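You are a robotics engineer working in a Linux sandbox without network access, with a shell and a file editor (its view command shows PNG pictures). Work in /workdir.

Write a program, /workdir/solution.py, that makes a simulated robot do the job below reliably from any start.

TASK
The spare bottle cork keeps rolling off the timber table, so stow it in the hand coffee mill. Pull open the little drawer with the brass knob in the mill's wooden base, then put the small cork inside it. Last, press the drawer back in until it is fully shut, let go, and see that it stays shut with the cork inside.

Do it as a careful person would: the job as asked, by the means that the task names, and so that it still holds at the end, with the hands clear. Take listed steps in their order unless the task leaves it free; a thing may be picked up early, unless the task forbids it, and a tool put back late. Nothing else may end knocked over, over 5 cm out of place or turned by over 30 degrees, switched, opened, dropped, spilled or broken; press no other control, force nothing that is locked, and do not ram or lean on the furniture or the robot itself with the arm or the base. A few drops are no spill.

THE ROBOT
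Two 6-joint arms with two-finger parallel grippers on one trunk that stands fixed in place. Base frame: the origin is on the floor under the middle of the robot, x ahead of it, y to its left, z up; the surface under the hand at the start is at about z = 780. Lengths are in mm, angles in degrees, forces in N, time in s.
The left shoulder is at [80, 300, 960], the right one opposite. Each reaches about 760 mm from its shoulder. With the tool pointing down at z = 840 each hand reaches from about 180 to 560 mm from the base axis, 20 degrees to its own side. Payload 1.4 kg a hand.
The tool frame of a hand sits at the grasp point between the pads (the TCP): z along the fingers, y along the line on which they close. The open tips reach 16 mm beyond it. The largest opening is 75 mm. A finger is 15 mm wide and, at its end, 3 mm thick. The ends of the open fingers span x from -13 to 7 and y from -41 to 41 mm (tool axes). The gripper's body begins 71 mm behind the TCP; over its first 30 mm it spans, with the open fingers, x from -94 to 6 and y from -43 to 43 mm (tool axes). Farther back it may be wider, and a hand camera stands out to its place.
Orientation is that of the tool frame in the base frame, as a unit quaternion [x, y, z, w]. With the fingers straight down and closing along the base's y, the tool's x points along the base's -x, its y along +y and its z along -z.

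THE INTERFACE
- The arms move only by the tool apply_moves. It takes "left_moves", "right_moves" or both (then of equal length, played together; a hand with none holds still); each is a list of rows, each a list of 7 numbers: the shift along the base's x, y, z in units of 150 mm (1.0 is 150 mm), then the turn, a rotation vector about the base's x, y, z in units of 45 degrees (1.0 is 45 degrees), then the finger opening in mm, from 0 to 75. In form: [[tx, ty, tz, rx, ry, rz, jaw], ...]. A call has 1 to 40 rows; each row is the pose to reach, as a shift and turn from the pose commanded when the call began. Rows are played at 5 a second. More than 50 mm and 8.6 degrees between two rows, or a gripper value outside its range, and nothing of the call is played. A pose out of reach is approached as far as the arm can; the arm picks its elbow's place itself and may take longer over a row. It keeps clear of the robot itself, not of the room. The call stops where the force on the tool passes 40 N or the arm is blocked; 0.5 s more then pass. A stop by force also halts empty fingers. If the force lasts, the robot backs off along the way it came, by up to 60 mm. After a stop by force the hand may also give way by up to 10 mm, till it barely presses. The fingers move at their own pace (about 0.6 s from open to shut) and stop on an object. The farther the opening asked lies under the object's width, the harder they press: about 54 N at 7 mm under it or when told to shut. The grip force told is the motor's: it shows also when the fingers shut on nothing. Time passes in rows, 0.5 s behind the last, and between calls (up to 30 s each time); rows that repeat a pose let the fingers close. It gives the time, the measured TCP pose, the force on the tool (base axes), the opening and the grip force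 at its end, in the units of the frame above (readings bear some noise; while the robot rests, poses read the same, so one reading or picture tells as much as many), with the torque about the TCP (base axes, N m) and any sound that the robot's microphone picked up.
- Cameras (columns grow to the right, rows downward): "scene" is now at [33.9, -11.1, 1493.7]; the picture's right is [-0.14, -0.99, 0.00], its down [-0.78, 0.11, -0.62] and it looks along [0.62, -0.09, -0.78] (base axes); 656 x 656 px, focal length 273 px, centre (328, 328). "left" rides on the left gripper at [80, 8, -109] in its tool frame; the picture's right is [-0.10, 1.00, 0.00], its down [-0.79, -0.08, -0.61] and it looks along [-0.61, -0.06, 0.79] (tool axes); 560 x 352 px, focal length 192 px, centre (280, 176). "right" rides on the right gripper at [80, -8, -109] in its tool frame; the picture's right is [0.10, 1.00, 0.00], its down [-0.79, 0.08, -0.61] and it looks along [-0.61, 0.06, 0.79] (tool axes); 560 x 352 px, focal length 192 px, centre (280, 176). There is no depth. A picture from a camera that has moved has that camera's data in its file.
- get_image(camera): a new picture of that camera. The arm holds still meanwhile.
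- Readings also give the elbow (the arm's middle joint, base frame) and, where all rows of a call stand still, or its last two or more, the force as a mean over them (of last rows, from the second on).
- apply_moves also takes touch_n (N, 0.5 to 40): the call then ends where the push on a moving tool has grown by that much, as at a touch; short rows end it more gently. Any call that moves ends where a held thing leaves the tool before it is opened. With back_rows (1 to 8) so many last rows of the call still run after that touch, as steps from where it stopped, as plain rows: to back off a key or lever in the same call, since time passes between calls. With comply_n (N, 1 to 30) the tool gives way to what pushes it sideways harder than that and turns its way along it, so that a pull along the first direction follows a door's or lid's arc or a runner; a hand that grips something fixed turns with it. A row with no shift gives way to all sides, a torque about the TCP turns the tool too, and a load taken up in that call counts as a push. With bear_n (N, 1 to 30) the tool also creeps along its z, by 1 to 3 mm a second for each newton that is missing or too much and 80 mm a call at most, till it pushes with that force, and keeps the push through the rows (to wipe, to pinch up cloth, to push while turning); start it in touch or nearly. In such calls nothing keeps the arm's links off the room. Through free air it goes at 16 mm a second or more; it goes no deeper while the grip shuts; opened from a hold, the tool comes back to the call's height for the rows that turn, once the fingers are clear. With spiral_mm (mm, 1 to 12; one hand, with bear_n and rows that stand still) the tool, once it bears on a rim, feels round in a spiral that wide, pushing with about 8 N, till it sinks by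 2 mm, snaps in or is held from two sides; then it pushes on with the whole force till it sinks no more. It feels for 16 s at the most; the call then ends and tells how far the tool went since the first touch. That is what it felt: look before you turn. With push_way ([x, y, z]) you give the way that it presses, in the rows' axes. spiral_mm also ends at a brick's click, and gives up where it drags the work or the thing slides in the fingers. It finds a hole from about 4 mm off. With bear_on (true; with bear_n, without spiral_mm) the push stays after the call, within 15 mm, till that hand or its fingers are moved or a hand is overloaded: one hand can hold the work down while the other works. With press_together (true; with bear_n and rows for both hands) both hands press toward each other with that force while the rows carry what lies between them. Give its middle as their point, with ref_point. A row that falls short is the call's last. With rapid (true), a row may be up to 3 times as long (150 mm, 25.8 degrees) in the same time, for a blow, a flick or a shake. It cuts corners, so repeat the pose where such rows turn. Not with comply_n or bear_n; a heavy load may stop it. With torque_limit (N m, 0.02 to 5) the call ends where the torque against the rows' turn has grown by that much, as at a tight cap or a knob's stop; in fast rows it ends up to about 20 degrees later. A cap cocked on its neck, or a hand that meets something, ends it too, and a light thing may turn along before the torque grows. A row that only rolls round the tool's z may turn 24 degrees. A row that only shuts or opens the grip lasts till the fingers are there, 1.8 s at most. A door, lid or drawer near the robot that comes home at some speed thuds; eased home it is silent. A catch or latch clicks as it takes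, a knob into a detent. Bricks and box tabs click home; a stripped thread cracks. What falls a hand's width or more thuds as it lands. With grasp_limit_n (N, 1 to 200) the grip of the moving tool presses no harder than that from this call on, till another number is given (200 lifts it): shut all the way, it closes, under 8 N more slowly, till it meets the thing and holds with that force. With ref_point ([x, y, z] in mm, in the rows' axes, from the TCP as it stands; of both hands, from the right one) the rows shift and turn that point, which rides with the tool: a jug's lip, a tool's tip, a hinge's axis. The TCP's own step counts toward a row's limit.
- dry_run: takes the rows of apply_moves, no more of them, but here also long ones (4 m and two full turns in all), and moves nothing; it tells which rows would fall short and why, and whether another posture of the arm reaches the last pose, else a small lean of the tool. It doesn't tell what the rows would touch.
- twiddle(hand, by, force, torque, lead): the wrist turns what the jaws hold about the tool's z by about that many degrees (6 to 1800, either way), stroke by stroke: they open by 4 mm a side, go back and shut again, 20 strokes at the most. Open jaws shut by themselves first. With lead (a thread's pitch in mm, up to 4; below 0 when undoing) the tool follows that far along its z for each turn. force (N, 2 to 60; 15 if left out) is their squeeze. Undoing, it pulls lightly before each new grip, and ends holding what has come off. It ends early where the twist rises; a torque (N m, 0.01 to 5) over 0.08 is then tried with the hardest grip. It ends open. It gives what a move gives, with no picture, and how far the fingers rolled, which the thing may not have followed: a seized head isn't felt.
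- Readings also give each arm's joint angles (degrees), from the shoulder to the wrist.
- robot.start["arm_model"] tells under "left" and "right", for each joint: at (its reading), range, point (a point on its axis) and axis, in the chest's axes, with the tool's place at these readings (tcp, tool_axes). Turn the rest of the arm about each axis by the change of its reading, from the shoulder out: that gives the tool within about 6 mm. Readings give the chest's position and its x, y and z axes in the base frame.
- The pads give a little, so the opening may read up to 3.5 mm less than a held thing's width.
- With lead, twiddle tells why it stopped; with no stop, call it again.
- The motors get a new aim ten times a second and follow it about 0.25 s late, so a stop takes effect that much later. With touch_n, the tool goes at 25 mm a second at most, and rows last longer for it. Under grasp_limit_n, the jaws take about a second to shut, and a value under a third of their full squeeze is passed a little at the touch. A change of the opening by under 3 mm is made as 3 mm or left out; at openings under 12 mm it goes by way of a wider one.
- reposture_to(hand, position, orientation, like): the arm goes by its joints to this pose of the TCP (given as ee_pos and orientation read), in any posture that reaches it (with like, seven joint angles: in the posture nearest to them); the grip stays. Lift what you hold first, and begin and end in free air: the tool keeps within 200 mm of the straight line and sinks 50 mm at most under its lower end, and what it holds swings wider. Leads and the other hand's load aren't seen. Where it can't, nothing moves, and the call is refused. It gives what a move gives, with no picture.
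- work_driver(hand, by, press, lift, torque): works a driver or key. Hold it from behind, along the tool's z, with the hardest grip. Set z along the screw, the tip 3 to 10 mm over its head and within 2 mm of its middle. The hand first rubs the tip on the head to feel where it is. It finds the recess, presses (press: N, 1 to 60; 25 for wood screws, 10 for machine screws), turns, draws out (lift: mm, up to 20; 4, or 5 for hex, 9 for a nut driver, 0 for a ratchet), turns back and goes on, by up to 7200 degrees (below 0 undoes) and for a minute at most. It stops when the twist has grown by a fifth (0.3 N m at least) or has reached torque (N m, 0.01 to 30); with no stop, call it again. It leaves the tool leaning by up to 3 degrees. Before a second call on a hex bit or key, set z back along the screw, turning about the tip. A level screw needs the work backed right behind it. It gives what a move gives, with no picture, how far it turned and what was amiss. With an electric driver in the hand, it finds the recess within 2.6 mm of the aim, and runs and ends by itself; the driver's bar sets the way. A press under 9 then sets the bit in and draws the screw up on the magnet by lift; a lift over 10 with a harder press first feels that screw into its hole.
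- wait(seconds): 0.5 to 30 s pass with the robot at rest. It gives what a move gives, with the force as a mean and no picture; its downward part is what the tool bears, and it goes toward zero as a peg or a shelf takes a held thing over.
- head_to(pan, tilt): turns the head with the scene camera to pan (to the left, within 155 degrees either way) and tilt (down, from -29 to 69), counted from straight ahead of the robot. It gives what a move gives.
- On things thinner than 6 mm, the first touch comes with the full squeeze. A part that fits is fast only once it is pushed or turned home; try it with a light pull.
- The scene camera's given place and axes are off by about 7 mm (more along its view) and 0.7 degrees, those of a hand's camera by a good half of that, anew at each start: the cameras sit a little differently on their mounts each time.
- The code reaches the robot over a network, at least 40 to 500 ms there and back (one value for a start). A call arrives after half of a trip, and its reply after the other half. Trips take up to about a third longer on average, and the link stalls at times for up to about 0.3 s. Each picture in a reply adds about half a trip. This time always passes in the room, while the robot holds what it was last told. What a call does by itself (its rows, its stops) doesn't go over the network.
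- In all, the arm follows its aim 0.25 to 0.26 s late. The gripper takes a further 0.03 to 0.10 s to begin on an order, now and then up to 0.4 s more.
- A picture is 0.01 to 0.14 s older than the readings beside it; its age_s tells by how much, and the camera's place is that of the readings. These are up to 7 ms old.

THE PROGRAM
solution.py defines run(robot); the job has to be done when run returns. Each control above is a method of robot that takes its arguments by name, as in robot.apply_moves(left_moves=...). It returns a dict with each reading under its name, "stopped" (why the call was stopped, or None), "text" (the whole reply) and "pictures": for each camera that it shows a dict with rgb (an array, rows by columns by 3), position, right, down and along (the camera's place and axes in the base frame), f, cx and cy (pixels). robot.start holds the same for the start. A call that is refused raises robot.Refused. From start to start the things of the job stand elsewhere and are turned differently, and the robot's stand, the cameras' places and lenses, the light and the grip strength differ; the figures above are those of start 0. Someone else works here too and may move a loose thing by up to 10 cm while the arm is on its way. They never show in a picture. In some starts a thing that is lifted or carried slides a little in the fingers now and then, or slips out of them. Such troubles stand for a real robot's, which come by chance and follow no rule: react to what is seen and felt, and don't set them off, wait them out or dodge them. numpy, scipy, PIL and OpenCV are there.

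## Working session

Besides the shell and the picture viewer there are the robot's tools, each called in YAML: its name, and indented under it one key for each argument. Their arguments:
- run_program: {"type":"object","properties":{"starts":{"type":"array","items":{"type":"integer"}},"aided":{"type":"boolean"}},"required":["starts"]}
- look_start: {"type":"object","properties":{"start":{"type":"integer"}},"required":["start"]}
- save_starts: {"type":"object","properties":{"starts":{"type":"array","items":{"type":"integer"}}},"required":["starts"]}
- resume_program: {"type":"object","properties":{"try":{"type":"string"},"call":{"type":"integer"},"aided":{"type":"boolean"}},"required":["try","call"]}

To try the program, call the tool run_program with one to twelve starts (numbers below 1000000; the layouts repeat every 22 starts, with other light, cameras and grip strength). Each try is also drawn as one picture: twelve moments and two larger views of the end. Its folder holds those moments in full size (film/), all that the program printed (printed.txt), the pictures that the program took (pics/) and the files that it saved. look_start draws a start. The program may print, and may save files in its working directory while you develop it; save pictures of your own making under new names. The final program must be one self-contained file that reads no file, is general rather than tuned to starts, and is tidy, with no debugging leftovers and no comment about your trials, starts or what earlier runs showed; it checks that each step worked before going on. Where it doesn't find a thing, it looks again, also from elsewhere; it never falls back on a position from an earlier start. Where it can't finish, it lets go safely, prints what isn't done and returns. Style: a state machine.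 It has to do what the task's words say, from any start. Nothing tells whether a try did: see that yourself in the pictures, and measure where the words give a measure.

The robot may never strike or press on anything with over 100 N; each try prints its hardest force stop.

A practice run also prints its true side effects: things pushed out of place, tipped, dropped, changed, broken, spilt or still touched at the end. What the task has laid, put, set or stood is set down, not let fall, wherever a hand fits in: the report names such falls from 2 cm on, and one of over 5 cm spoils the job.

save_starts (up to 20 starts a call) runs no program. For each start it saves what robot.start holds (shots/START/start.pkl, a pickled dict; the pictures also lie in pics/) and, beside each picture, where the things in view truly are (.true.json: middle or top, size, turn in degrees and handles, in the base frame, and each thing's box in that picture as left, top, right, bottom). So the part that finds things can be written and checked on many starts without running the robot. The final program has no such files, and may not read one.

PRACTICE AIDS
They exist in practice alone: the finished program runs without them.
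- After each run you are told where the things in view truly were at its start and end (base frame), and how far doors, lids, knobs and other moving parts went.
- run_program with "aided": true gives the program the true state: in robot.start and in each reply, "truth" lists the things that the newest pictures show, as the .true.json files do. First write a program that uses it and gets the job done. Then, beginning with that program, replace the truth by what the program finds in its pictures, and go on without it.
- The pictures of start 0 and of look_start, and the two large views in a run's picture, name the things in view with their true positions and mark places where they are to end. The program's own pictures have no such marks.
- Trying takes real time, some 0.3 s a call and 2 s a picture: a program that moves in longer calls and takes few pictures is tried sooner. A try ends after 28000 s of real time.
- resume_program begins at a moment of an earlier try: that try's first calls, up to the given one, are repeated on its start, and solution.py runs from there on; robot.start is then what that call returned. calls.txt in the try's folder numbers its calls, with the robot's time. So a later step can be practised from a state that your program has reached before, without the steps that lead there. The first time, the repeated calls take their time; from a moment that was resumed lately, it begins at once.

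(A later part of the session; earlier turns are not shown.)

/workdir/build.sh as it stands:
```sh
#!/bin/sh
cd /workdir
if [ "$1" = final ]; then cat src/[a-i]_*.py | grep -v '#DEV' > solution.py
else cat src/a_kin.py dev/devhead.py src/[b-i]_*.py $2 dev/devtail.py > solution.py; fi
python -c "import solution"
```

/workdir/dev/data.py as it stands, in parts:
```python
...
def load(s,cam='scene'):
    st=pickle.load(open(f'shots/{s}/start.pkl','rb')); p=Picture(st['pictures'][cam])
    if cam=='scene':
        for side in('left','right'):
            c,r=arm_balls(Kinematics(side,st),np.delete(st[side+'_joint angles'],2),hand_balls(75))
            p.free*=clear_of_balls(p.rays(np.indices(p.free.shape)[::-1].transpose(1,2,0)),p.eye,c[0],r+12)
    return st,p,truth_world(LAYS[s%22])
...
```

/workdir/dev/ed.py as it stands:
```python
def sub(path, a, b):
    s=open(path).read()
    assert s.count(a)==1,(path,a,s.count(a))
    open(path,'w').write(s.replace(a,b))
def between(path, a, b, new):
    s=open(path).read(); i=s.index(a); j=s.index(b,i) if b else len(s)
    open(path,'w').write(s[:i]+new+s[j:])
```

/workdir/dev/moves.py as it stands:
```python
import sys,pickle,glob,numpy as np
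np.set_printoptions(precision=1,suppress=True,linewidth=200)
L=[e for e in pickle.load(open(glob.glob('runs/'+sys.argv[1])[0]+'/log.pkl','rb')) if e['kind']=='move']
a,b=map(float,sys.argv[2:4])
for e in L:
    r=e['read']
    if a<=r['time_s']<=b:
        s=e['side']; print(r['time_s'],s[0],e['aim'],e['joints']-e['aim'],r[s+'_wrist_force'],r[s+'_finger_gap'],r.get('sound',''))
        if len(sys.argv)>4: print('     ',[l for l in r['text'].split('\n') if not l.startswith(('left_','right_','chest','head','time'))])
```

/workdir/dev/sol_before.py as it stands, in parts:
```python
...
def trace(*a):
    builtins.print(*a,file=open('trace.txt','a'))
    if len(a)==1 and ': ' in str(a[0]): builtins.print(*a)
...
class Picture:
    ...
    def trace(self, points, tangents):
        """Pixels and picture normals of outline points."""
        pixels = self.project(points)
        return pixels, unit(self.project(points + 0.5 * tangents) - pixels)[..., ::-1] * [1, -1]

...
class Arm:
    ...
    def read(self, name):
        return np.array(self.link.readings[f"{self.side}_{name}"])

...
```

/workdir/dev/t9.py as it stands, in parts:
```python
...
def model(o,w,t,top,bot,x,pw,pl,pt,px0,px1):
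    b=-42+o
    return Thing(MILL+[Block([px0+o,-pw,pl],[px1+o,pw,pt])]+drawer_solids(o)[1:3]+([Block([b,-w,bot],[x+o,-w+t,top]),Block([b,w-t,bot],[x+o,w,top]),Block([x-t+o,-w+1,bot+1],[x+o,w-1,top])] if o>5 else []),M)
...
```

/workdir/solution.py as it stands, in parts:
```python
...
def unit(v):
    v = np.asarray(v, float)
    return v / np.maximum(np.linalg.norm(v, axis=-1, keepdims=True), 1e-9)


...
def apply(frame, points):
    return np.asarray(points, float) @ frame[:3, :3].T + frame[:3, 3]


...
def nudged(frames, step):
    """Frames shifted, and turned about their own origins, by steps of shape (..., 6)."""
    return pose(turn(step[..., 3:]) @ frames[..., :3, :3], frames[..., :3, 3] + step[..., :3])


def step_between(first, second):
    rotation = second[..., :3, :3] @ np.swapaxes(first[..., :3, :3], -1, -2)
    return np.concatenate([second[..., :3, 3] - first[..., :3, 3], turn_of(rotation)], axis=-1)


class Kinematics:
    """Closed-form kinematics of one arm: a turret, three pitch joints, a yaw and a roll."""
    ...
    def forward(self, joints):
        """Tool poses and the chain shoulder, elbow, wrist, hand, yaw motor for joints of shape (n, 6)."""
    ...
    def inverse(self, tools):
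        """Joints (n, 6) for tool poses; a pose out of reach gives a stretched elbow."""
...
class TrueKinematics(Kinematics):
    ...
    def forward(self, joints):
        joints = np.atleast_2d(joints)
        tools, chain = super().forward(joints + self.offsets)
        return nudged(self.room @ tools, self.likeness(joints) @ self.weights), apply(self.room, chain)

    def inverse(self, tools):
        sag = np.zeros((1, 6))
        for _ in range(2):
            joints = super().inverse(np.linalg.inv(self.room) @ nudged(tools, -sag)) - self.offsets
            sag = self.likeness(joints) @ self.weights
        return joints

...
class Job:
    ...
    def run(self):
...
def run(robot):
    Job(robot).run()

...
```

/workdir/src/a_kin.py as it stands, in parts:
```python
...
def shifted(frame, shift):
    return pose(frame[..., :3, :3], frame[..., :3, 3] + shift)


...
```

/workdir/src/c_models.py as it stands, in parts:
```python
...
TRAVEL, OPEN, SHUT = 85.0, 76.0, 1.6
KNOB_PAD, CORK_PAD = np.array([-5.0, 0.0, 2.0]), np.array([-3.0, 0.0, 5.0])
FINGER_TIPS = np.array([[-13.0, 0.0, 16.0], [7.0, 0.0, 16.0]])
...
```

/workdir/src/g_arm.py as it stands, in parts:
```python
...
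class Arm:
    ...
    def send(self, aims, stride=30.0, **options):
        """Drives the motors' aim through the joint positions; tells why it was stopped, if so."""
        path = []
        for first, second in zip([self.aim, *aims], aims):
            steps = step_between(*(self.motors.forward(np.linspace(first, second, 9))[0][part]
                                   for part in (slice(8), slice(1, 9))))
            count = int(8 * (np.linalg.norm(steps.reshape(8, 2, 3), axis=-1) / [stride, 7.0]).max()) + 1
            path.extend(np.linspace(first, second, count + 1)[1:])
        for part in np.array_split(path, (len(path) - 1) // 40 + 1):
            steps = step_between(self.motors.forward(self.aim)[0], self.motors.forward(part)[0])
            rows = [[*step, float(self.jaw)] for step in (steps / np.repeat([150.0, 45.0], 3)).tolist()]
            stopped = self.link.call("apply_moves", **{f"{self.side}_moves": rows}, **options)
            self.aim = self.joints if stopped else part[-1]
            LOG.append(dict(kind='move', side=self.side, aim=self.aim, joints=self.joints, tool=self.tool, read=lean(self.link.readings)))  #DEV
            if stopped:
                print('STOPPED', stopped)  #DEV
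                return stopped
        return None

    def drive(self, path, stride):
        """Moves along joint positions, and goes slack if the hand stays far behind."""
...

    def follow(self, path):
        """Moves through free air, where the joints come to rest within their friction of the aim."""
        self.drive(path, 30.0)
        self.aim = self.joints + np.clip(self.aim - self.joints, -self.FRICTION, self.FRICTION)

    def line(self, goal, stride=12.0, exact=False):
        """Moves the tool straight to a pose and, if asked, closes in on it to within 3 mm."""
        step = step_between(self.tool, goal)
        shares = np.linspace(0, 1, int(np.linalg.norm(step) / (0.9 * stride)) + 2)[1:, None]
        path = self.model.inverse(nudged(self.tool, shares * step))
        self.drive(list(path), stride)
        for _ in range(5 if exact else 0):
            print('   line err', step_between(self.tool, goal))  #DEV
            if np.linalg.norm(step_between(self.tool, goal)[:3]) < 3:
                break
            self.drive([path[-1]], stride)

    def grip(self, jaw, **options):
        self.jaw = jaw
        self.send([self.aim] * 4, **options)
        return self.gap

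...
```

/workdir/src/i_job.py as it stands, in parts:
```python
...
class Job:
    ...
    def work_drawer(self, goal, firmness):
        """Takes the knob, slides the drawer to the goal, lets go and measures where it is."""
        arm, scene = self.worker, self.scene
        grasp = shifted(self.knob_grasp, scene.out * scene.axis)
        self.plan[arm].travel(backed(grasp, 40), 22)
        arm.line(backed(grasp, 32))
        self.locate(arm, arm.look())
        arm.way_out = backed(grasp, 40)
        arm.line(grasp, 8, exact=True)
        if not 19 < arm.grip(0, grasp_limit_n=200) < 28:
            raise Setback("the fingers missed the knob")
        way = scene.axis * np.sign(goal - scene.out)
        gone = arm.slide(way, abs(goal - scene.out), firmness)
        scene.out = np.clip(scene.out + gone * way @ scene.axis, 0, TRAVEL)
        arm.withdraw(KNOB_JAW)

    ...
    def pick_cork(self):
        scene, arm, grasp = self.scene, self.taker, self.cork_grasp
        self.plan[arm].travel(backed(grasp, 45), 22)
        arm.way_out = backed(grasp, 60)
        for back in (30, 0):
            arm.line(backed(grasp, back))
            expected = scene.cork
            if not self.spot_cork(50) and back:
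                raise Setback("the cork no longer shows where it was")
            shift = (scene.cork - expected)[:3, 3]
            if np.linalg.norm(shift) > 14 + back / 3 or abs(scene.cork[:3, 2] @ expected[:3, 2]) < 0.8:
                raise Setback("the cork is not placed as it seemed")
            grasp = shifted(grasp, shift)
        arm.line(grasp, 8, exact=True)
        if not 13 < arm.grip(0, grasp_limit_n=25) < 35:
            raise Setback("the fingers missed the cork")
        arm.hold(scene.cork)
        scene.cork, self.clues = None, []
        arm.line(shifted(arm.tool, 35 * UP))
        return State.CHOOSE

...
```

View /workdir/dev/m1.png

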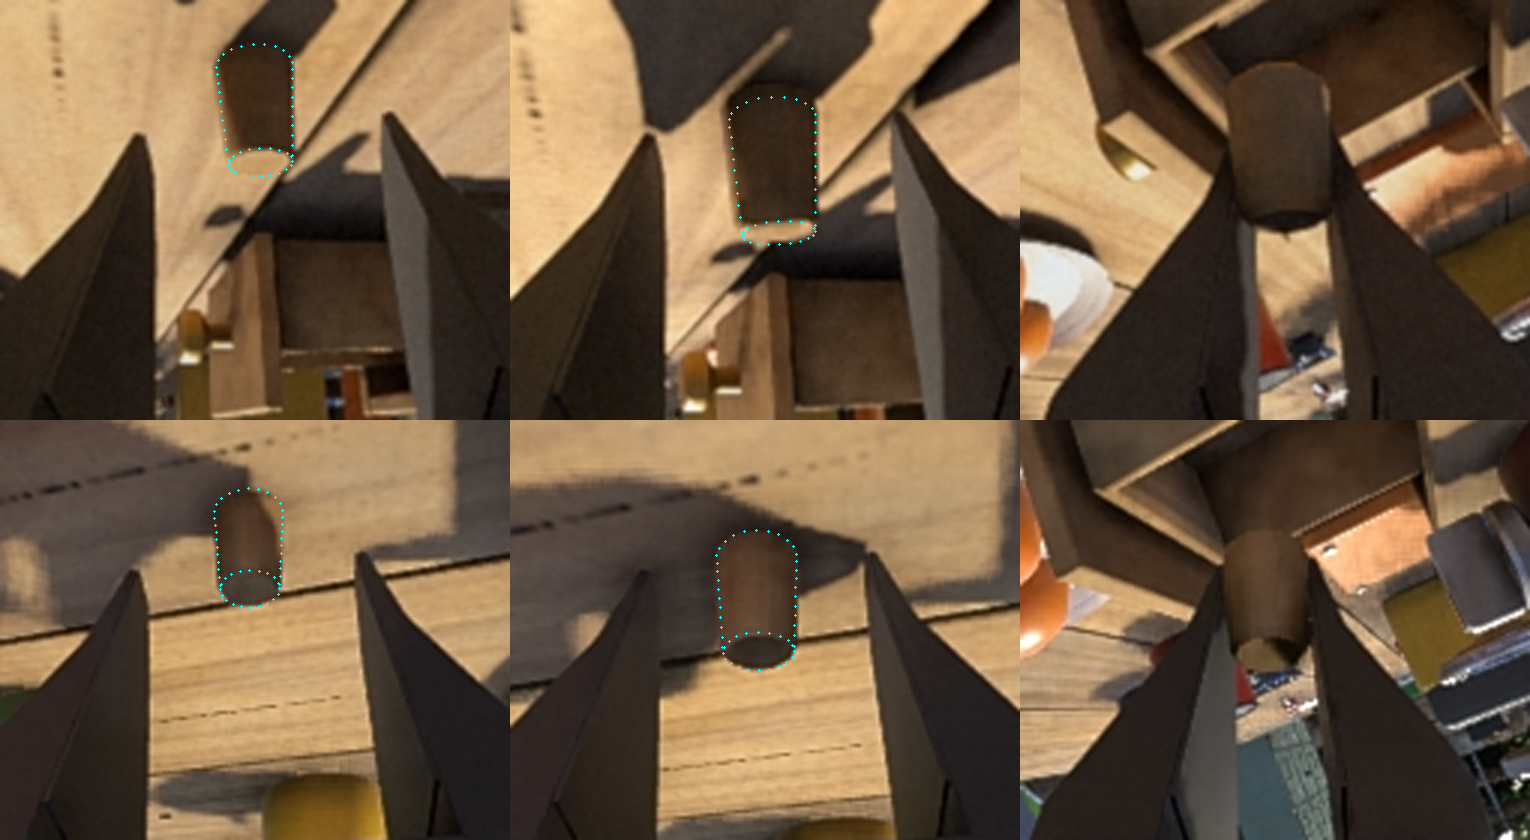

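```bash
cd /workdir && cat > dev/t.py <<'E'
import sys,pickle,glob; sys.path.insert(0,'.')
from solution import *
import builtins; P=builtins.print
R=[]
for d in sorted(glob.glob('runs/01[4789]*')):
    L=pickle.load(open(d+'/log.pkl','rb')); run=[]
    for e in L:
        if e['kind']=='cork': run.append(e)
        if e['kind']=='move' and e['read'][e['side']+'_finger_gap']<21 and len(run)>=3:
            a,b,c=run[-3:]; run=[]
            ray=unit(c['cork'][:3,3]-c['frame'][:3,3]); ps=np.array([x['cork'][:3,3] for x in (a,b,c)])
            R.append([*(ps[:2]-ps[2])@ray, *apply(np.linalg.inv(e['tool']),ps[2]), e['read'][e['side']+'_finger_gap'],ps[2,2]])
        elif e['kind']=='move' and e['read'][e['side']+'_finger_gap']<21: run=[]
R=np.array(R); P(len(R),R.mean(0),R.std(0))
v13,v23,v12=R[:,0].var(),R[:,1].var(),(R[:,0]-R[:,1]).var()
P(np.sqrt([(v13+v12-v23)/2,(v23+v12-v13)/2,(v13+v23-v12)/2]))
P(R[np.argsort(R[:,1])][list(range(7))+list(range(-7,0))])
P(R[np.argsort(R[:,5])][:6])
E
python dev/t.py
```

```text
59 [  0.7   1.5  -0.    0.    9.6  19.2 794.3] [4.1 3.1 2.  1.3 1.5 0.6 3. ]
[3.4 2.  2.3]
[[ -8.5  -6.9  -1.4  -1.8   7.3  16.4 794. ]
 [ -3.5  -6.2   1.2   0.5   9.1  18.5 792.5]
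 [-13.7  -3.8  -1.6  -0.5  10.4  19.2 791.4]
 [ -6.   -3.    0.6   0.6   7.7  19.6 785.9]
 [  4.5  -1.7  -1.6  -2.4   8.2  19.6 796.5]
 [  3.6  -1.6   1.   -0.2   7.   19.  795.1]
 [ -5.7  -1.5  -1.6   1.3   7.3  19.8 789. ]
 [ 13.1   5.6   1.5   3.   10.6  19.2 802.1]
 [ -2.5   5.6   0.3  -0.2   7.6  19.3 794.8]
 [ -0.8   6.3  -0.8   0.5   9.6  19.8 792.9]
 [  3.    6.7  -1.6  -0.3   7.5  19.5 790.8]
 [ -0.9   7.3  -0.6   2.2  12.9  19.6 793.1]
 [  4.8   7.7   2.5   1.6  12.3  18.6 793.5]
 [ -0.4   9.6  -0.3  -0.3  10.2  19.2 793.7]]
[[ -8.5  -6.9  -1.4  -1.8   7.3  16.4 794. ]
 [  2.2   3.5   8.3  -1.3  11.5  17.8 796. ]
 [ -1.6   1.9   2.4   1.3   9.9  18.4 794.3]
 [  5.5   3.2   1.2   2.3  10.   18.5 800.9]
 [ -3.5  -6.2   1.2   0.5   9.1  18.5 792.5]
 [  4.8   7.7   2.5   1.6  12.3  18.6 793.5]]
```

```bash
cd /workdir && for r in 014_start19 017_start47; do grep -m1 -B2 -A10 '== PICK_CORK' runs/$r/trace.txt | cut -c1-150; done; python - <<'E'
import glob,re,numpy as np
# final residual of every exact move
out=[]
for d in sorted(glob.glob('runs/01[789]*')):
    ls=open(d+'/trace.txt').read().split('\n'); st=''
    for a,b in zip(ls,ls[1:]):
        if a.startswith('=='): st=a.split()[1]
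        if 'line err' in a and 'line err' not in b:
            v=np.array(a.split('[')[1][:-1].split(),float)
            out.append((round(float(np.linalg.norm(v[:3])),1),d[5:],st,v[:3].tolist()))
print(len(out)); [print(o) for o in sorted(out)[-10:]]
E
```

```text
cork seen 3.9 [ 7. -8. -4.] [0. 0. 1.] [526.9  89.2 795. ]
   plan left cork_grasp 26.3 [16. 60.] [ 27.2  52.8  72.7  34.8 110.   40.8]
== PICK_CORK 32.8 10
   route room 56.0 32.0 32.0
cork seen 3.7 [ 6. 11.  5.] [0. 0. 1.] [533.4  80.8 790.9]
cork seen 9.2 [ 2. -1.  1.] [0. 0. 1.] [539.2  92.  795.7]
   line err [-4.4  1.1 -1.6  0.3  0.7  0.3]
   line err [-0.6  0.9  1.3  0.   0.3  0.2]
== CHOOSE 48.4 11
== SET_CORK_DOWN 48.4 11
   plan left set_down 25.0 [449.7 117.5  26.3] [ 30.1  41.8  90.5  40.7 118.6  71.6]
   route room 32.0 28.0 28.0
   line err [ 4.2 -2.6  2.4 -0.5 -0.7 -0.2]
cork seen 16.0 [ 6. -7. -2.] [0. 0. 1.] [585.8 -18.9 795. ]
   plan left cork_grasp 10.4 [-37.7  53.6] [31.  67.1 45.9 31.2 87.1 -8.8]
== PICK_CORK 34.8 10
   route room 48.0 33.0 33.0
cork seen 14.4 [3. 0. 1.] [0. 0. 1.] [591.8 -26.1 793.4]
cork seen 8.8 [-3.  1.  2.] [0. 0. 1.] [594.4 -25.7 794.2]
   line err [-1.2  0.6  4.6 -0.2 -0.  -0.2]
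   line err [-1.6 -0.3  4.7 -0.1 -0.1  0. ]
   line err [-1.   1.2  4.7 -0.  -0.1 -0.1]
   line err [-1.4  0.1  4.7 -0.  -0.1 -0.1]
   line err [ 0.2 -0.   3.9 -0.   0.   0.2]
== CHOOSE 55.3 11
== SET_CORK_DOWN 55.3 11
144
(4.1, '019_start999013', 'STOW_CORK', [-3.3, 1.1, -2.2])
(4.2, '017_start44', 'STOW_CORK', [-3.2, 2.4, -1.4])
(4.2, '017_start67', 'PICK_CORK', [-3.1, 1.8, -2.1])
(4.3, '018_start57', 'STOW_CORK', [-3.8, 1.0, 1.7])
(4.8, '018_start52', 'PICK_CORK', [-0.6, -2.6, 4.0])
(5.3, '017_start45', 'STOW_CORK', [-1.9, 0.2, -4.9])
(6.5, '017_start54', 'SHUT_DRAWER', [-0.9, -3.4, 5.5])
(7.7, '018_start53', 'STOW_CORK', [-2.9, -3.8, -6.1])
(8.2, '019_start999013', 'SHUT_DRAWER', [0.5, 0.4, 8.2])
(12.6, '017_start50', 'SHUT_DRAWER', [1.1, -1.4, 12.5])
```

```bash
cd /workdir && for r in 017_start50 019_start999013 017_start54; do grep -m1 -A11 '== SHUT_DRAWER' runs/$r/trace.txt | cut -c1-120; done; t=$(grep -m1 '== SHUT_DRAWER' runs/017_start50/trace.txt | cut -d' ' -f3); python dev/moves.py 017_start50 $(python -c "print($t-25,$t+22)") | cut -c1-150
```

```text
== SHUT_DRAWER 178.2 33
   route room 48.0 21.0 21.0
fix 0.55 [ 0.6  2.1 -1.6  0.1  0.  -0.1]
   line err [ 1.  -2.  13.2 -0.9 -1.1 -0.3]
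   line err [ 1.5 -0.1 13.4 -1.  -0.8  0.2]
   line err [ 1.4 -1.8 13.2 -0.7 -0.7  0.2]
   line err [ 1.6 -0.8 12.8 -0.6 -0.6  0.1]
   line err [ 1.1 -1.4 12.5 -0.6 -0.6  0.1]
   slide 2.0 strain 8.5 [ 1.1 -0.  -0.  -0.3 -0.8 -1.1] [ 5.9 -6.6  1.6] 24.5 
   slide 1.1 strain 19.5 [ 1.4 -0.  -0.3 -0.5 -1.  -1.5] [ 6.1 -8.3  0. ] 24.5 
   slide 0.6 strain 30.2 [ 1.9 -0.  -0.4 -0.7 -0.9 -1.4] [ 0.2 -6.   0.7] 24.5 
   slide 8.0 strain 34.2 [ 1.8 -0.  -0.8 -0.4 -0.7 -0.8] [-4.9 -2.7  1. ] 24.5 
== SHUT_DRAWER 190.0 36
   route room 51.0 22.0 22.0
fix 0.61 [-0.3  0.9  0.6  0.7  0.2 -0.4]
   line err [ 1.   1.6 10.7 -0.8 -0.4 -0.1]
   line err [ 1.4 -0.3 13.2 -1.  -0.6 -0.1]
   line err [ 1.4 -0.4 13.2 -1.  -0.6 -0.1]
   line err [ 0.6  0.4  8.5 -0.5 -0.3 -0.2]
   line err [ 0.5  0.4  8.2 -0.6 -0.4 -0.1]
   slide 0.0 strain 10.3 [ 0.8 -0.   0.2 -0.3 -0.6 -1. ] [  8.8 -10.2  -0.2] 25.0 
   slide -0.7 strain 21.1 [ 1.2 -0.   0.1 -0.5 -0.9 -1.3] [  9.  -11.5  -0.1] 25.0 
   slide -1.4 strain 31.9 [ 1.  -0.  -0.4 -0.4 -0.9 -1.2] [-0.3 -6.  -0.1] 25.0 
   slide 6.1 strain 35.9 [ 1.5 -0.  -0.4  0.  -0.6 -0.4] [  3.4 -10.7  -0.3] 25.0 
== SHUT_DRAWER 175.1 34
   route room 55.0 25.0 25.0
fix 0.52 [ 4.  -0.6 -1.1 -0.2 -0.1 -0.1]
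   line err [-1.4 -7.   8.4 -1.7  1.   0.3]
   line err [-0.9 -4.2  6.9 -1.   0.9  0. ]
   line err [-0.9 -3.4  5.5 -0.8  0.8  0.2]
   line err [-0.9 -3.4  5.5 -0.8  0.8  0.2]
   line err [-0.9 -3.4  5.5 -0.8  0.8  0.2]
   slide 9.8 strain 1.9 [-0.   0.1 -0.5 -0.6 -0.8 -0.6] [-4.6 -4.1  0.4] 24.5 
   slide 20.8 strain 2.8 [-0.   0.4 -0.4 -0.5 -0.8 -0.6] [-3.8 -2.4  1.3] 24.5 
   slide 32.9 strain 2.6 [-0.   0.1 -0.6 -0.4 -1.1 -0.4] [-4.8 -0.8  2.3] 24.5 
   slide 45.9 strain 1.8 [-0.   0.2 -0.5 -0.5 -1.1 -0.4] [-5.1 -6.2  0.2] 24.5 
153.8 l [37.1 63.8 42.8 35.3 91.7  2.6] [-0.1  1.1  1.1 -1.4 -0.2  0.1] [0.0, -0.8, -2.6] 19.0 
159.0 l [ 25.3  48.6  62.   43.  115.1   0.4] [-0.3 -0.9  0.2 -1.3 -0.6 -0.4] [-0.9, 1.5, 1.3] 19.0 
161.6 l [ 23.8  51.2  60.4  39.7 113.7  -1.1] [ 0.2 -0.5  0.6  0.5  0.5 -0. ] [-6.1, 2.8, -0.9] 19.0 
163.0 l [ 23.8  49.4  60.4  39.7 113.7  -0.5] [ 0.2  1.3  0.5  0.1  0.4 -0.2] [0.0, 0.0, -3.1] 19.0 
164.0 l [ 23.9  49.4  60.6  40.5 113.7  -1.1] [ 0.1  0.7  0.7 -0.2  0.3 -0. ] [-7.4, 3.3, -1.9] 19.0 
167.2 l [ 20.2  62.7  51.4  35.9 111.8  -4.6] [ 0.3 -0.9  0.6 -0.   0.7  0.1] [-2.6, 0.5, 0.7] 19.0 
168.8 l [ 20.2  62.7  51.4  35.9 111.8  -4.6] [ 0.2 -1.1  0.9 -0.8  1.   0.2] [-2.4, 0.0, 1.7] 27.9 
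172.2 l [ 25.5  46.2  63.   42.7 115.1   0.7] [-0.2  0.9  0.3 -0.9 -0.3 -0.3] [5.6, -2.4, -0.4] 27.9 
178.2 l [ 7.2 41.2 44.3 45.5 90.  96.9] [-0.1 -1.9  2.9 -1.  -0.1 -0.8] [-7.3, 0.1, -1.8] 50.0 
189.0 l [ 38.6  70.   49.6  30.  141.7 -53.9] [-0.4  0.7 -4.2  3.8 -0.7  1.1] [0.4, -0.1, 0.3] 50.0 
189.9 l [ 37.6  69.3  48.3  29.4 141.  -54.8] [ 0.3  1.3 -0.  -0.1  0.2  0.2] [2.4, -2.6, -0.1] 50.0 
193.3 l [ 35.2  76.9  39.6  29.7 139.3 -57.8] [ 0.1  1.6 -1.8  1.1  0.6  0.5] [-6.0, 4.5, 2.0] 50.0 
194.5 l [ 35.6  75.1  40.7  28.9 139.3 -57.8] [-0.1  2.7 -1.1  0.   0.6 -0.1] [3.1, -1.8, -2.5] 50.0 
195.4 l [ 35.2  75.1  40.7  29.7 139.3 -57.2] [ 0.1  2.1 -0.  -1.4  0.4 -0.7] [5.5, -5.3, -1.6] 50.0 
196.4 l [ 35.5  75.1  39.6  29.7 139.3 -57.2] [-0.   2.3  0.6 -1.1  0.5 -0.4] [-3.6, 2.5, 0.0] 50.0 
197.5 l [ 35.3  75.1  39.6  29.7 139.3 -57.2] [ 0.1  2.2  0.7 -1.2  0.4 -0.6] [0.1, -0.3, -0.6] 50.0 
198.5 l [ 35.5  75.1  39.6  29.7 139.3 -57.2] [ 0.   2.   1.  -1.1  0.4 -0.4] [-1.0, 0.7, -1.4] 50.0 
200.1 l [ 35.5  75.1  39.6  29.7 139.3 -57.2] [-0.2  2.2 -0.9 -1.5  0.4 -0.7] [-0.1, 2.7, -0.1] 24.5 
```

```bash
cd /workdir && python - <<'E'
import sys; sys.path.insert(0,'/workdir/dev')
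from ed import *
A='src/g_arm.py'
sub(A,"LOG.append(dict(kind='move', side=self.side,","LOG.append(dict(kind='move', step=steps[-1], stride=stride, side=self.side,")
J='src/i_job.py'
sub(J,'''            grasp = shifted(grasp, shift)
''','''            ray = unit((scene.cork - arm.tool @ arm.mount)[:3, 3])
            doubtful = np.clip(0.4 * shift @ ray, -4, 4) * ray
            scene.cork, grasp = shifted(scene.cork, -doubtful), shifted(grasp, shift - doubtful)
''')
sub('src/c_models.py','np.array([-3.0, 0.0, 5.0])','np.array([-5.0, 0.0, 5.0])')
E
./build.sh dev
```

```text
(no output)
```

run_program:
  starts: [50,999013,54,67]

```text
start 50: the program ran to its end; ended at 240 s after 109 calls; force stops 0; side effects: none; picture: runs/020_start50/film.png
truly, at the start (base frame, mm): coffee mill drawer middle [630.0, 220.0, 818.0], slid to 0.0 (shut 0.0, open 85.0); cork middle [604.0, -144.0, 795.0], turned 22.0 degrees; coffee mill drawer top [630.0, 242.0, 798.0], turned 0.0 degrees; enamel mug middle [526.0, -296.0, 820.0], turned -104.0 degrees; enamel mug middle [411.0, -153.0, 820.0], turned -126.0 degrees; juice jug middle [390.0, 228.0, 865.0], turned 90.0 degrees; orange half middle [708.0, -228.0, 804.0], turned 0.0 degrees; coffee mill grind screw middle [630.0, 197.0, 896.0], turned to -0.0 degrees (shut 0.0, open 120.0); orange half middle [708.0, -152.0, 804.0], turned 0.0 degrees; enamel plate middle [730.0, -190.0, 789.0], turned 0.0 degrees; coffee mill crank middle [709.0, 250.0, 957.0], turned to -0.0 degrees (shut 0.0, open 360.0); orange half middle [774.0, -190.0, 804.0], turned 0.0 degrees
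truly, at the end (base frame, mm): coffee mill drawer middle [630.0, 220.0, 818.0], slid to 0.0 (shut 0.0, open 85.0); juice jug middle [390.0, 228.0, 865.0], turned 90.0 degrees; enamel mug middle [526.0, -296.0, 820.0], turned -104.0 degrees
truly, parts that move: coffee mill drawer slides from 0 (shut) to 85 (open) mm: 0 at the start, 0 to 85 on the way, 0 at the end; coffee mill grind screw turns from 0 (shut) to 120 (open) degrees: -0 at the start, -0 to -0 on the way, -0 at the end; coffee mill crank turns from 0 (shut) to 360 (open) degrees: -0 at the start, -0 to -0 on the way, -0 at the end; citrus press ram slides from 0 (shut) to 60 (open) mm: -0 at the start, -0 to -0 on the way, -0 at the end

start 999013: the program ran to its end; ended at 259 s after 113 calls; force stops 0; side effects: none; picture: runs/020_start999013/film.png
truly, at the start (base frame, mm): coffee mill drawer middle [630.0, 220.0, 818.0], slid to 0.0 (shut 0.0, open 85.0); cork middle [588.0, -137.0, 795.0], turned 2.0 degrees; enamel mug middle [526.0, -239.0, 820.0], turned -104.0 degrees; juice jug middle [390.0, 228.0, 865.0], turned 90.0 degrees; enamel mug middle [411.0, -96.0, 820.0], turned -126.0 degrees; coffee mill grind screw middle [630.0, 197.0, 896.0], turned to -0.0 degrees (shut 0.0, open 120.0); orange half middle [708.0, -171.0, 804.0], turned 0.0 degrees; coffee mill crank middle [709.0, 250.0, 957.0], turned to -0.0 degrees (shut 0.0, open 360.0); orange half middle [708.0, -95.0, 804.0], turned 0.0 degrees; enamel plate middle [730.0, -133.0, 789.0], turned 0.0 degrees; orange half middle [774.0, -133.0, 804.0], turned 0.0 degrees
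truly, at the end (base frame, mm): coffee mill drawer middle [630.0, 220.0, 818.0], slid to 0.0 (shut 0.0, open 85.0); juice jug middle [390.0, 228.0, 865.0], turned 90.0 degrees; enamel mug middle [526.0, -239.0, 820.0], turned -104.0 degrees
truly, parts that move: coffee mill drawer slides from 0 (shut) to 85 (open) mm: 0 at the start, 0 to 85 on the way, 0 at the end; coffee mill grind screw turns from 0 (shut) to 120 (open) degrees: -0 at the start, -0 to -0 on the way, -0 at the end; coffee mill crank turns from 0 (shut) to 360 (open) degrees: -0 at the start, -0 to -0 on the way, -0 at the end; citrus press ram slides from 0 (shut) to 60 (open) mm: -0 at the start, -0 to -0 on the way, -0 at the end; citrus press lever turns from 0 (shut) to 100 (open) degrees: -0 at the start, -0 to -0 on the way, -0 at the end

start 54: the program ran to its end; ended at 242 s after 96 calls; force stops 0; side effects: none; picture: runs/020_start54/film.png
truly, at the start (base frame, mm): coffee mill drawer middle [270.0, -680.0, 818.0], slid to 0.0 (shut 0.0, open 85.0); cork middle [72.0, -578.0, 795.0], turned -125.0 degrees; juice jug middle [278.0, -440.0, 865.0], turned 0.0 degrees; coffee mill grind screw middle [247.0, -680.0, 896.0], turned to -0.0 degrees (shut 0.0, open 120.0)
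truly, at the end (base frame, mm): coffee mill drawer middle [270.0, -680.0, 818.0], slid to 0.1 (shut 0.0, open 85.0); coffee mill grind screw middle [247.0, -680.0, 896.0], turned to -0.0 degrees (shut 0.0, open 120.0); coffee mill crank middle [300.0, -759.0, 957.0], turned to -0.0 degrees (shut 0.0, open 360.0); juice jug middle [278.0, -440.0, 865.0], turned 0.0 degrees; citrus press ram middle [270.0, -970.0, 1006.0], slid to -0.0 (shut 0.0, open 60.0); enamel mug middle [-48.0, -461.0, 820.0], turned 144.0 degrees
truly, parts that move: coffee mill drawer slides from 0 (shut) to 85 (open) mm: 0 at the start, 0 to 84.5 on the way, 0.1 at the end; coffee mill grind screw turns from 0 (shut) to 120 (open) degrees: -0 at the start, -0 to -0 on the way, -0 at the end; coffee mill crank turns from 0 (shut) to 360 (open) degrees: -0 at the start, -0 to -0 on the way, -0 at the end; citrus press ram slides from 0 (shut) to 60 (open) mm: -0 at the start, -0 to -0 on the way, -0 at the end; citrus press lever turns from 0 (shut) to 100 (open) degrees: -0 at the start, -0 to -0 on the way, -0 at the end

start 67: the program ran to its end; ended at 263 s after 111 calls; force stops 0; side effects: none; picture: runs/020_start67/film.png
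truly, at the start (base frame, mm): coffee mill drawer middle [580.0, 170.0, 818.0], slid to 0.0 (shut 0.0, open 85.0); cork middle [483.0, 71.0, 795.0], turned -107.0 degrees; coffee mill drawer top [580.0, 192.0, 798.0], turned 0.0 degrees; enamel mug middle [476.0, -273.0, 820.0], turned -104.0 degrees; juice jug middle [340.0, 178.0, 865.0], turned 90.0 degrees; enamel mug middle [361.0, -130.0, 820.0], turned -126.0 degrees; coffee mill grind screw middle [580.0, 147.0, 896.0], turned to -0.0 degrees (shut 0.0, open 120.0); coffee mill crank middle [659.0, 200.0, 957.0], turned to -0.0 degrees (shut 0.0, open 360.0); orange half middle [658.0, -205.0, 804.0], turned 0.0 degrees; orange half middle [658.0, -129.0, 804.0], turned 0.0 degrees; enamel plate middle [680.0, -167.0, 789.0], turned 0.0 degrees; orange half middle [724.0, -167.0, 804.0], turned 0.0 degrees
truly, at the end (base frame, mm): coffee mill drawer middle [580.0, 170.0, 818.0], slid to 0.0 (shut 0.0, open 85.0); enamel mug middle [476.0, -273.0, 820.0], turned -104.0 degrees; juice jug middle [340.0, 178.0, 865.0], turned 90.0 degrees
truly, parts that move: coffee mill drawer slides from 0 (shut) to 85 (open) mm: 0 at the start, 0 to 82.8 on the way, 0 at the end; coffee mill grind screw turns from 0 (shut) to 120 (open) degrees: -0 at the start, -0 to -0 on the way, -0 at the end; coffee mill crank turns from 0 (shut) to 360 (open) degrees: -0 at the start, -0 to -0 on the way, -0 at the end; citrus press ram slides from 0 (shut) to 60 (open) mm: -0 at the start, -0 to -0 on the way, -0 at the end; citrus press lever turns from 0 (shut) to 100 (open) degrees: -0 at the start, -0 to -0 on the way, -0 at the end
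```

```bash
cd /workdir && cat > dev/drift.py <<'E'
import sys,pickle,glob; sys.path.insert(0,'.')
from solution import *
import builtins; P=builtins.print
st=pickle.load(open('shots/0/start.pkl','rb'))
for d in sorted(glob.glob('runs/'+sys.argv[1])):
    L=[m for m in pickle.load(open(d+'/log.pkl','rb')) if m['kind']=='move']; C={}
    for m in L:
        s=m['side']; K=Kinematics(s,st); A=K.forward(m['aim'])[0][0]
        C[s]=nudged(C[s],m['step']) if s in C else A
        if s==sys.argv[2] and m['stride'] not in (5,1.5): P(m['read']['time_s'],m['stride'],'cmd-aim',step_between(A,C[s]),'q-cmd',m['joints']-K.inverse(C[s])[0],'x-cmd',step_between(C[s],K.forward(m['joints'])[0][0])[:3])
E
python dev/drift.py 020_start50 left | tr -s ' ' | sed 's/\[ /[/g; s/ \]/]/g'
```

```text
3.4 30.0 cmd-aim [0. 0. 0. 0. 0. 0.] q-cmd [-0.3 0.4 0.7 -0.2 -0.4 -0.2] x-cmd [-0.5 0.5 -5.2]
5.0 30.0 cmd-aim [0.6 -0.4 0.7 0.1 -0.1 -0.1] q-cmd [-0.1 0.5 -0.2 0.4 0.2 -0.5] x-cmd [-0.7 1.7 -2.6]
13.1 30.0 cmd-aim [0.7 -0.6 0.8 0.1 -0.1 0.1] q-cmd [0.2 -0.3 0.2 -0.1 0. -0.1] x-cmd [0.4 -1.4 1.1]
45.6 30.0 cmd-aim [-0.3 0.4 0.8 -0.1 -0.2 0.3] q-cmd [-0.4 -0.5 0.4 0.7 -0.8 0.1] x-cmd [-4. 2.2 1.]
53.8 30.0 cmd-aim [0.4 -0.9 1.8 -0.2 -0.3 -0.4] q-cmd [0.1 -0.7 -0.3 0.4 -0.4 0.4] x-cmd [1.2 -3.2 5.9]
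54.8 12.0 cmd-aim [-0.3 0.1 0.6 0.2 -0.2 -0.3] q-cmd [0.1 -0.5 0.1 0.5 0.2 0.5] x-cmd [-1. -0.5 3.7]
57.6 8 cmd-aim [-0.3 0.1 0.6 0.2 -0.1 -0.3] q-cmd [0.2 -0.6 0.5 -0.4 0.5 0.1] x-cmd [-0.5 -0.9 5.]
59.2 30.0 cmd-aim [-0.3 0.1 0.6 0.2 -0.1 -0.3] q-cmd [0.2 -0.5 -0.3 0.3 0.3 0.2] x-cmd [0.8 -1.7 6.]
77.1 8 cmd-aim [-0.3 0.1 0.6 0.2 -0.1 -0.3] q-cmd [0. 0.3 -0.4 -0.4 0.8 -0.4] x-cmd [0.9 0.1 1.7]
79.1 30.0 cmd-aim [-0.3 0.1 0.6 0.2 -0.1 -0.3] q-cmd [0.1 0.5 -0.6 -0.3 0.9 -0.3] x-cmd [0.5 -0.7 1.4]
81.1 10 cmd-aim [-0.3 0.1 0.6 0.2 -0.1 -0.3] q-cmd [-0.2 1.6 -1.4 0.5 -0.5 0.1] x-cmd [1.2 0.6 -10.]
85.1 30.0 cmd-aim [-0.3 0.1 0.6 -0.1 -0.1 -0.3] q-cmd [0.1 0.8 -0.3 -0.3 0.3 0.4] x-cmd [1.2 -1.4 -4.5]
86.5 30.0 cmd-aim [-1.5 0.9 0. 0.1 0.2 -0.3] q-cmd [0.1 0.8 -0.3 -0.3 0.3 0.4] x-cmd [1.2 -1.4 -4.5]
96.3 30.0 cmd-aim [-1.5 0.9 0. 0.1 -0.1 -0.4] q-cmd [0.1 -0.5 0.5 0.4 0.3 -0.3] x-cmd [-3. -2.4 -0.4]
140.1 30.0 cmd-aim [-0.5 1.1 1.7 -0.5 -0.1 0.1] q-cmd [-0.4 -0.5 0.3 0.5 -0.6 -0.5] x-cmd [-0.4 3.4 2.5]
142.5 30.0 cmd-aim [1. -2.9 3.5 -0.5 -0.8 0.1] q-cmd [-0.2 -0.9 0.9 0.1 0.4 0.1] x-cmd [-0. 4.2 3.2]
143.7 12.0 cmd-aim [1.5 -3.9 3.3 -0.6 -0.6 -0.] q-cmd [-0.2 -0.8 0.7 -0.2 0.4 -0.2] x-cmd [1.9 2.8 4.4]
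145.4 12.0 cmd-aim [1.5 -3.9 3.3 -0.6 -0.6 -0.] q-cmd [-0.4 -0.8 0.7 -0.5 -0.6 -0.3] x-cmd [2.8 1.9 5.5]
146.8 8 cmd-aim [1.5 -3.9 3.3 -0.6 -0.6 -0.] q-cmd [-0.3 -0.1 -0.2 0.1 -0.4 0.] x-cmd [1.8 0.8 2.5]
148.0 8 cmd-aim [1.5 -3.9 3.3 -0.6 -0.6 -0.] q-cmd [-0.1 1.1 -0.3 0.2 -0.3 0.1] x-cmd [-1.8 1.1 -9.4]
151.2 30.0 cmd-aim [1.5 -3.9 3.3 -0.6 -0.6 -0.] q-cmd [-0. 0.5 0.3 -0.3 0.1 0.2] x-cmd [-1. 1.3 -6.4]
153.0 12.0 cmd-aim [1.5 -3.9 3.3 -0.5 -0.6 -0.] q-cmd [-0.2 0.8 1.3 -0.8 -0.2 -0.2] x-cmd [-2.1 3.1 -15.4]
158.2 30.0 cmd-aim [1.5 -3.9 3.3 -0.2 -0.8 -0.3] q-cmd [0.1 -0.5 -0.3 0.2 -0.5 -0.3] x-cmd [0. -2.4 5.6]
160.8 8 cmd-aim [2.2 -1.1 2.9 -0.1 -0.7 0.] q-cmd [0. -0.7 0.5 -0.3 0. -0.1] x-cmd [0.1 -0.2 4.]
161.8 8 cmd-aim [2.2 -1.1 2.9 -0.1 -0.7 0.] q-cmd [-0.1 -0.4 0.4 -0.7 -0.6 -0.3] x-cmd [1.7 -1. 2.7]
164.8 8 cmd-aim [2.2 -1.1 2.9 -0.1 -0.7 0.] q-cmd [0.1 -0.4 -0.5 1. 0.3 0.3] x-cmd [-1. -0.6 5.7]
165.8 8 cmd-aim [2.2 -1.1 2.9 -0.1 -0.7 0.] q-cmd [0.1 0.8 -1.3 0.8 0.3 0.2] x-cmd [0.3 -0.8 -1.1]
166.8 8 cmd-aim [2.2 -1.1 2.9 -0.1 -0.7 0.] q-cmd [0.1 1.3 -1. 0.5 0.2 0.1] x-cmd [-0.8 -0.2 -7.3]
168.8 30.0 cmd-aim [2.2 -1.1 2.9 -0.1 -0.7 0.] q-cmd [0.1 1.4 -1.3 0.7 0.4 0.2] x-cmd [-0.4 0.6 -7.1]
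172.2 10 cmd-aim [2.2 -1.1 2.9 -0.1 -0.7 0.] q-cmd [-0.1 0.9 0.9 -0.6 -0.5 -0.3] x-cmd [-1.6 0.3 -13.2]
177.0 30.0 cmd-aim [2.2 -1.1 2.9 -0.7 0.2 -0.2] q-cmd [-0.1 1.2 -0.5 0.3 -0.3 0.5] x-cmd [0.3 -0.1 -8.5]
178.6 30.0 cmd-aim [0.1 0.6 2.1 -0.1 -0. -0.1] q-cmd [-0.1 0.7 0.1 -0.1 -0.3 0.2] x-cmd [0.1 0.5 -7.3]
184.4 30.0 cmd-aim [0.1 0.6 2.1 0.1 -0.1 -0.1] q-cmd [0.2 -0.7 0.4 -0.2 -0.5 -0.4] x-cmd [-0.1 -3.2 3.9]
185.4 12.0 cmd-aim [0.4 0.4 1.7 -0.1 -0.3 0.1] q-cmd [0.2 -0.8 0.5 -0.2 0.1 0.4] x-cmd [-0.6 -1.5 4.9]
188.4 8 cmd-aim [0.4 0.4 1.7 -0.1 -0.3 0.1] q-cmd [0.2 -0.8 0.4 0.4 0.3 -0.1] x-cmd [-0.9 -1. 5.9]
190.0 30.0 cmd-aim [0.4 0.4 1.7 -0.1 -0.3 0.1] q-cmd [0.2 0.2 -1.5 1.6 0.2 0.1] x-cmd [-0.6 -2. 4.7]
216.4 8 cmd-aim [0.4 0.4 1.7 -0.1 -0.3 0.1] q-cmd [-0.3 -0.6 0.8 0.4 -1.3 0.2] x-cmd [-1. 2. -1.8]
218.4 30.0 cmd-aim [0.4 0.4 1.7 -0.1 -0.3 0.1] q-cmd [-0.4 -0.5 0.6 0.7 -1.3 0.3] x-cmd [-0.9 2.5 -1.9]
220.4 10 cmd-aim [0.4 0.4 1.7 -0.1 -0.3 0.1] q-cmd [-0.2 1.1 -0.4 -0.4 -0.5 -0.2] x-cmd [1.4 0.3 -8.5]
224.0 30.0 cmd-aim [0.4 0.4 1.7 -0.2 -0.3 0.] q-cmd [-0.2 0.9 -0.6 0.8 -0.5 0.8] x-cmd [3.3 -0.5 -6.8]
230.6 30.0 cmd-aim [-0.3 -0.2 1.6 0.2 -0.1 -0.] q-cmd [0.1 1.1 -0.2 -0.3 0.5 0.] x-cmd [-0.1 -0.3 -6.8]
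239.7 30.0 cmd-aim [-0.1 -0.7 1.1 0.3 0. -0.1] q-cmd [0. -0.4 0.5 -0.7 0.3 -0.5] x-cmd [-0.1 1.3 0.9]
```

```bash
cd /workdir && python - <<'E'
import sys; sys.path.insert(0,'/workdir/dev')
from ed import *
A='src/g_arm.py'
between(A,'    def follow(self, path):','    def grip(self','''    def follow(self, path):
        """Moves through free air, where a lead beyond the friction hints that the aim is misreckoned."""
        self.drive(path, 30.0)
        lead = self.aim - self.joints
        self.aim = self.aim - 0.3 * (lead - np.clip(lead, -self.FRICTION, self.FRICTION))

    def line(self, goal, stride=12.0, corrections=0):
        """Moves the tool straight to a pose and, in up to so many corrections, closes in on it to within 3 mm."""
        step = step_between(self.tool, goal)
        shares = np.linspace(0, 1, int(np.linalg.norm(step) / (0.9 * stride)) + 2)[1:, None]
        path, boost = self.model.inverse(nudged(self.tool, shares * step)), 0.0
        self.drive(list(path), stride)
        for _ in range(corrections):
            print('   line err', step_between(self.tool, goal))  #DEV
            if np.linalg.norm(step_between(self.tool, goal)[:3]) < 3:
                break
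            self.drive([path[-1] + boost], stride)
            boost = np.clip(boost + 0.7 * (path[-1] - self.joints), -1.0, 1.0)
        if corrections: print('   line err', step_between(self.tool, goal))  #DEV

''')
J='src/i_job.py'
s=open(J).read()
s=s.replace('arm.line(grasp, 8, exact=True)','arm.line(grasp, 8, corrections=5)').replace('8, exact=True)','8, corrections=2)')
open(J,'w').write(s)
E
grep -n 'exact\|corrections' src/*.py | cut -c1-140; ./build.sh dev; cat > dev/resid.py <<'E'
import glob,re,sys,numpy as np
out=[]
for d in sorted(glob.glob('runs/'+sys.argv[1])):
    ls=open(d+'/trace.txt').read().split('\n'); st=''
    for a,b in zip(ls,ls[1:]):
        if a.startswith('=='): st=a.split()[1]
        if 'line err' in a and 'line err' not in b:
            v=np.array(a.split('[')[1][:-1].split(),float)
            out.append((round(float(np.linalg.norm(v[:3])),1),d[5:],st,v[:3].tolist()))
print(len(out)); [print(o) for o in sorted(out)[-6:]]
E
python -c "
import random; random.seed(3)
print([random.randrange(100,45000)*22+k for k in [6,15,10,1,14,9,0,4,11,3]])"
```

```text
src/g_arm.py:134:    def line(self, goal, stride=12.0, corrections=0):
src/g_arm.py:135:        """Moves the tool straight to a pose and, in up to so many corrections, closes in on it to within 3 mm."""
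src/g_arm.py:140:        for _ in range(corrections):
src/g_arm.py:146:        if corrections: print('   line err', step_between(self.tool, goal))  #DEV
src/i_job.py:227:        arm.line(grasp, 8, corrections=5)
src/i_job.py:341:        arm.line(grasp, 8, corrections=5)
src/i_job.py:364:        arm.line(shifted(tool, 6 * UP), 8, corrections=2)
src/i_job.py:379:            arm.line(shifted(above, share * (inside - above)[:3, 3]), 8, corrections=2)
[345296, 856673, 786862, 190235, 535604, 872925, 685674, 904358, 839663, 96671]
```

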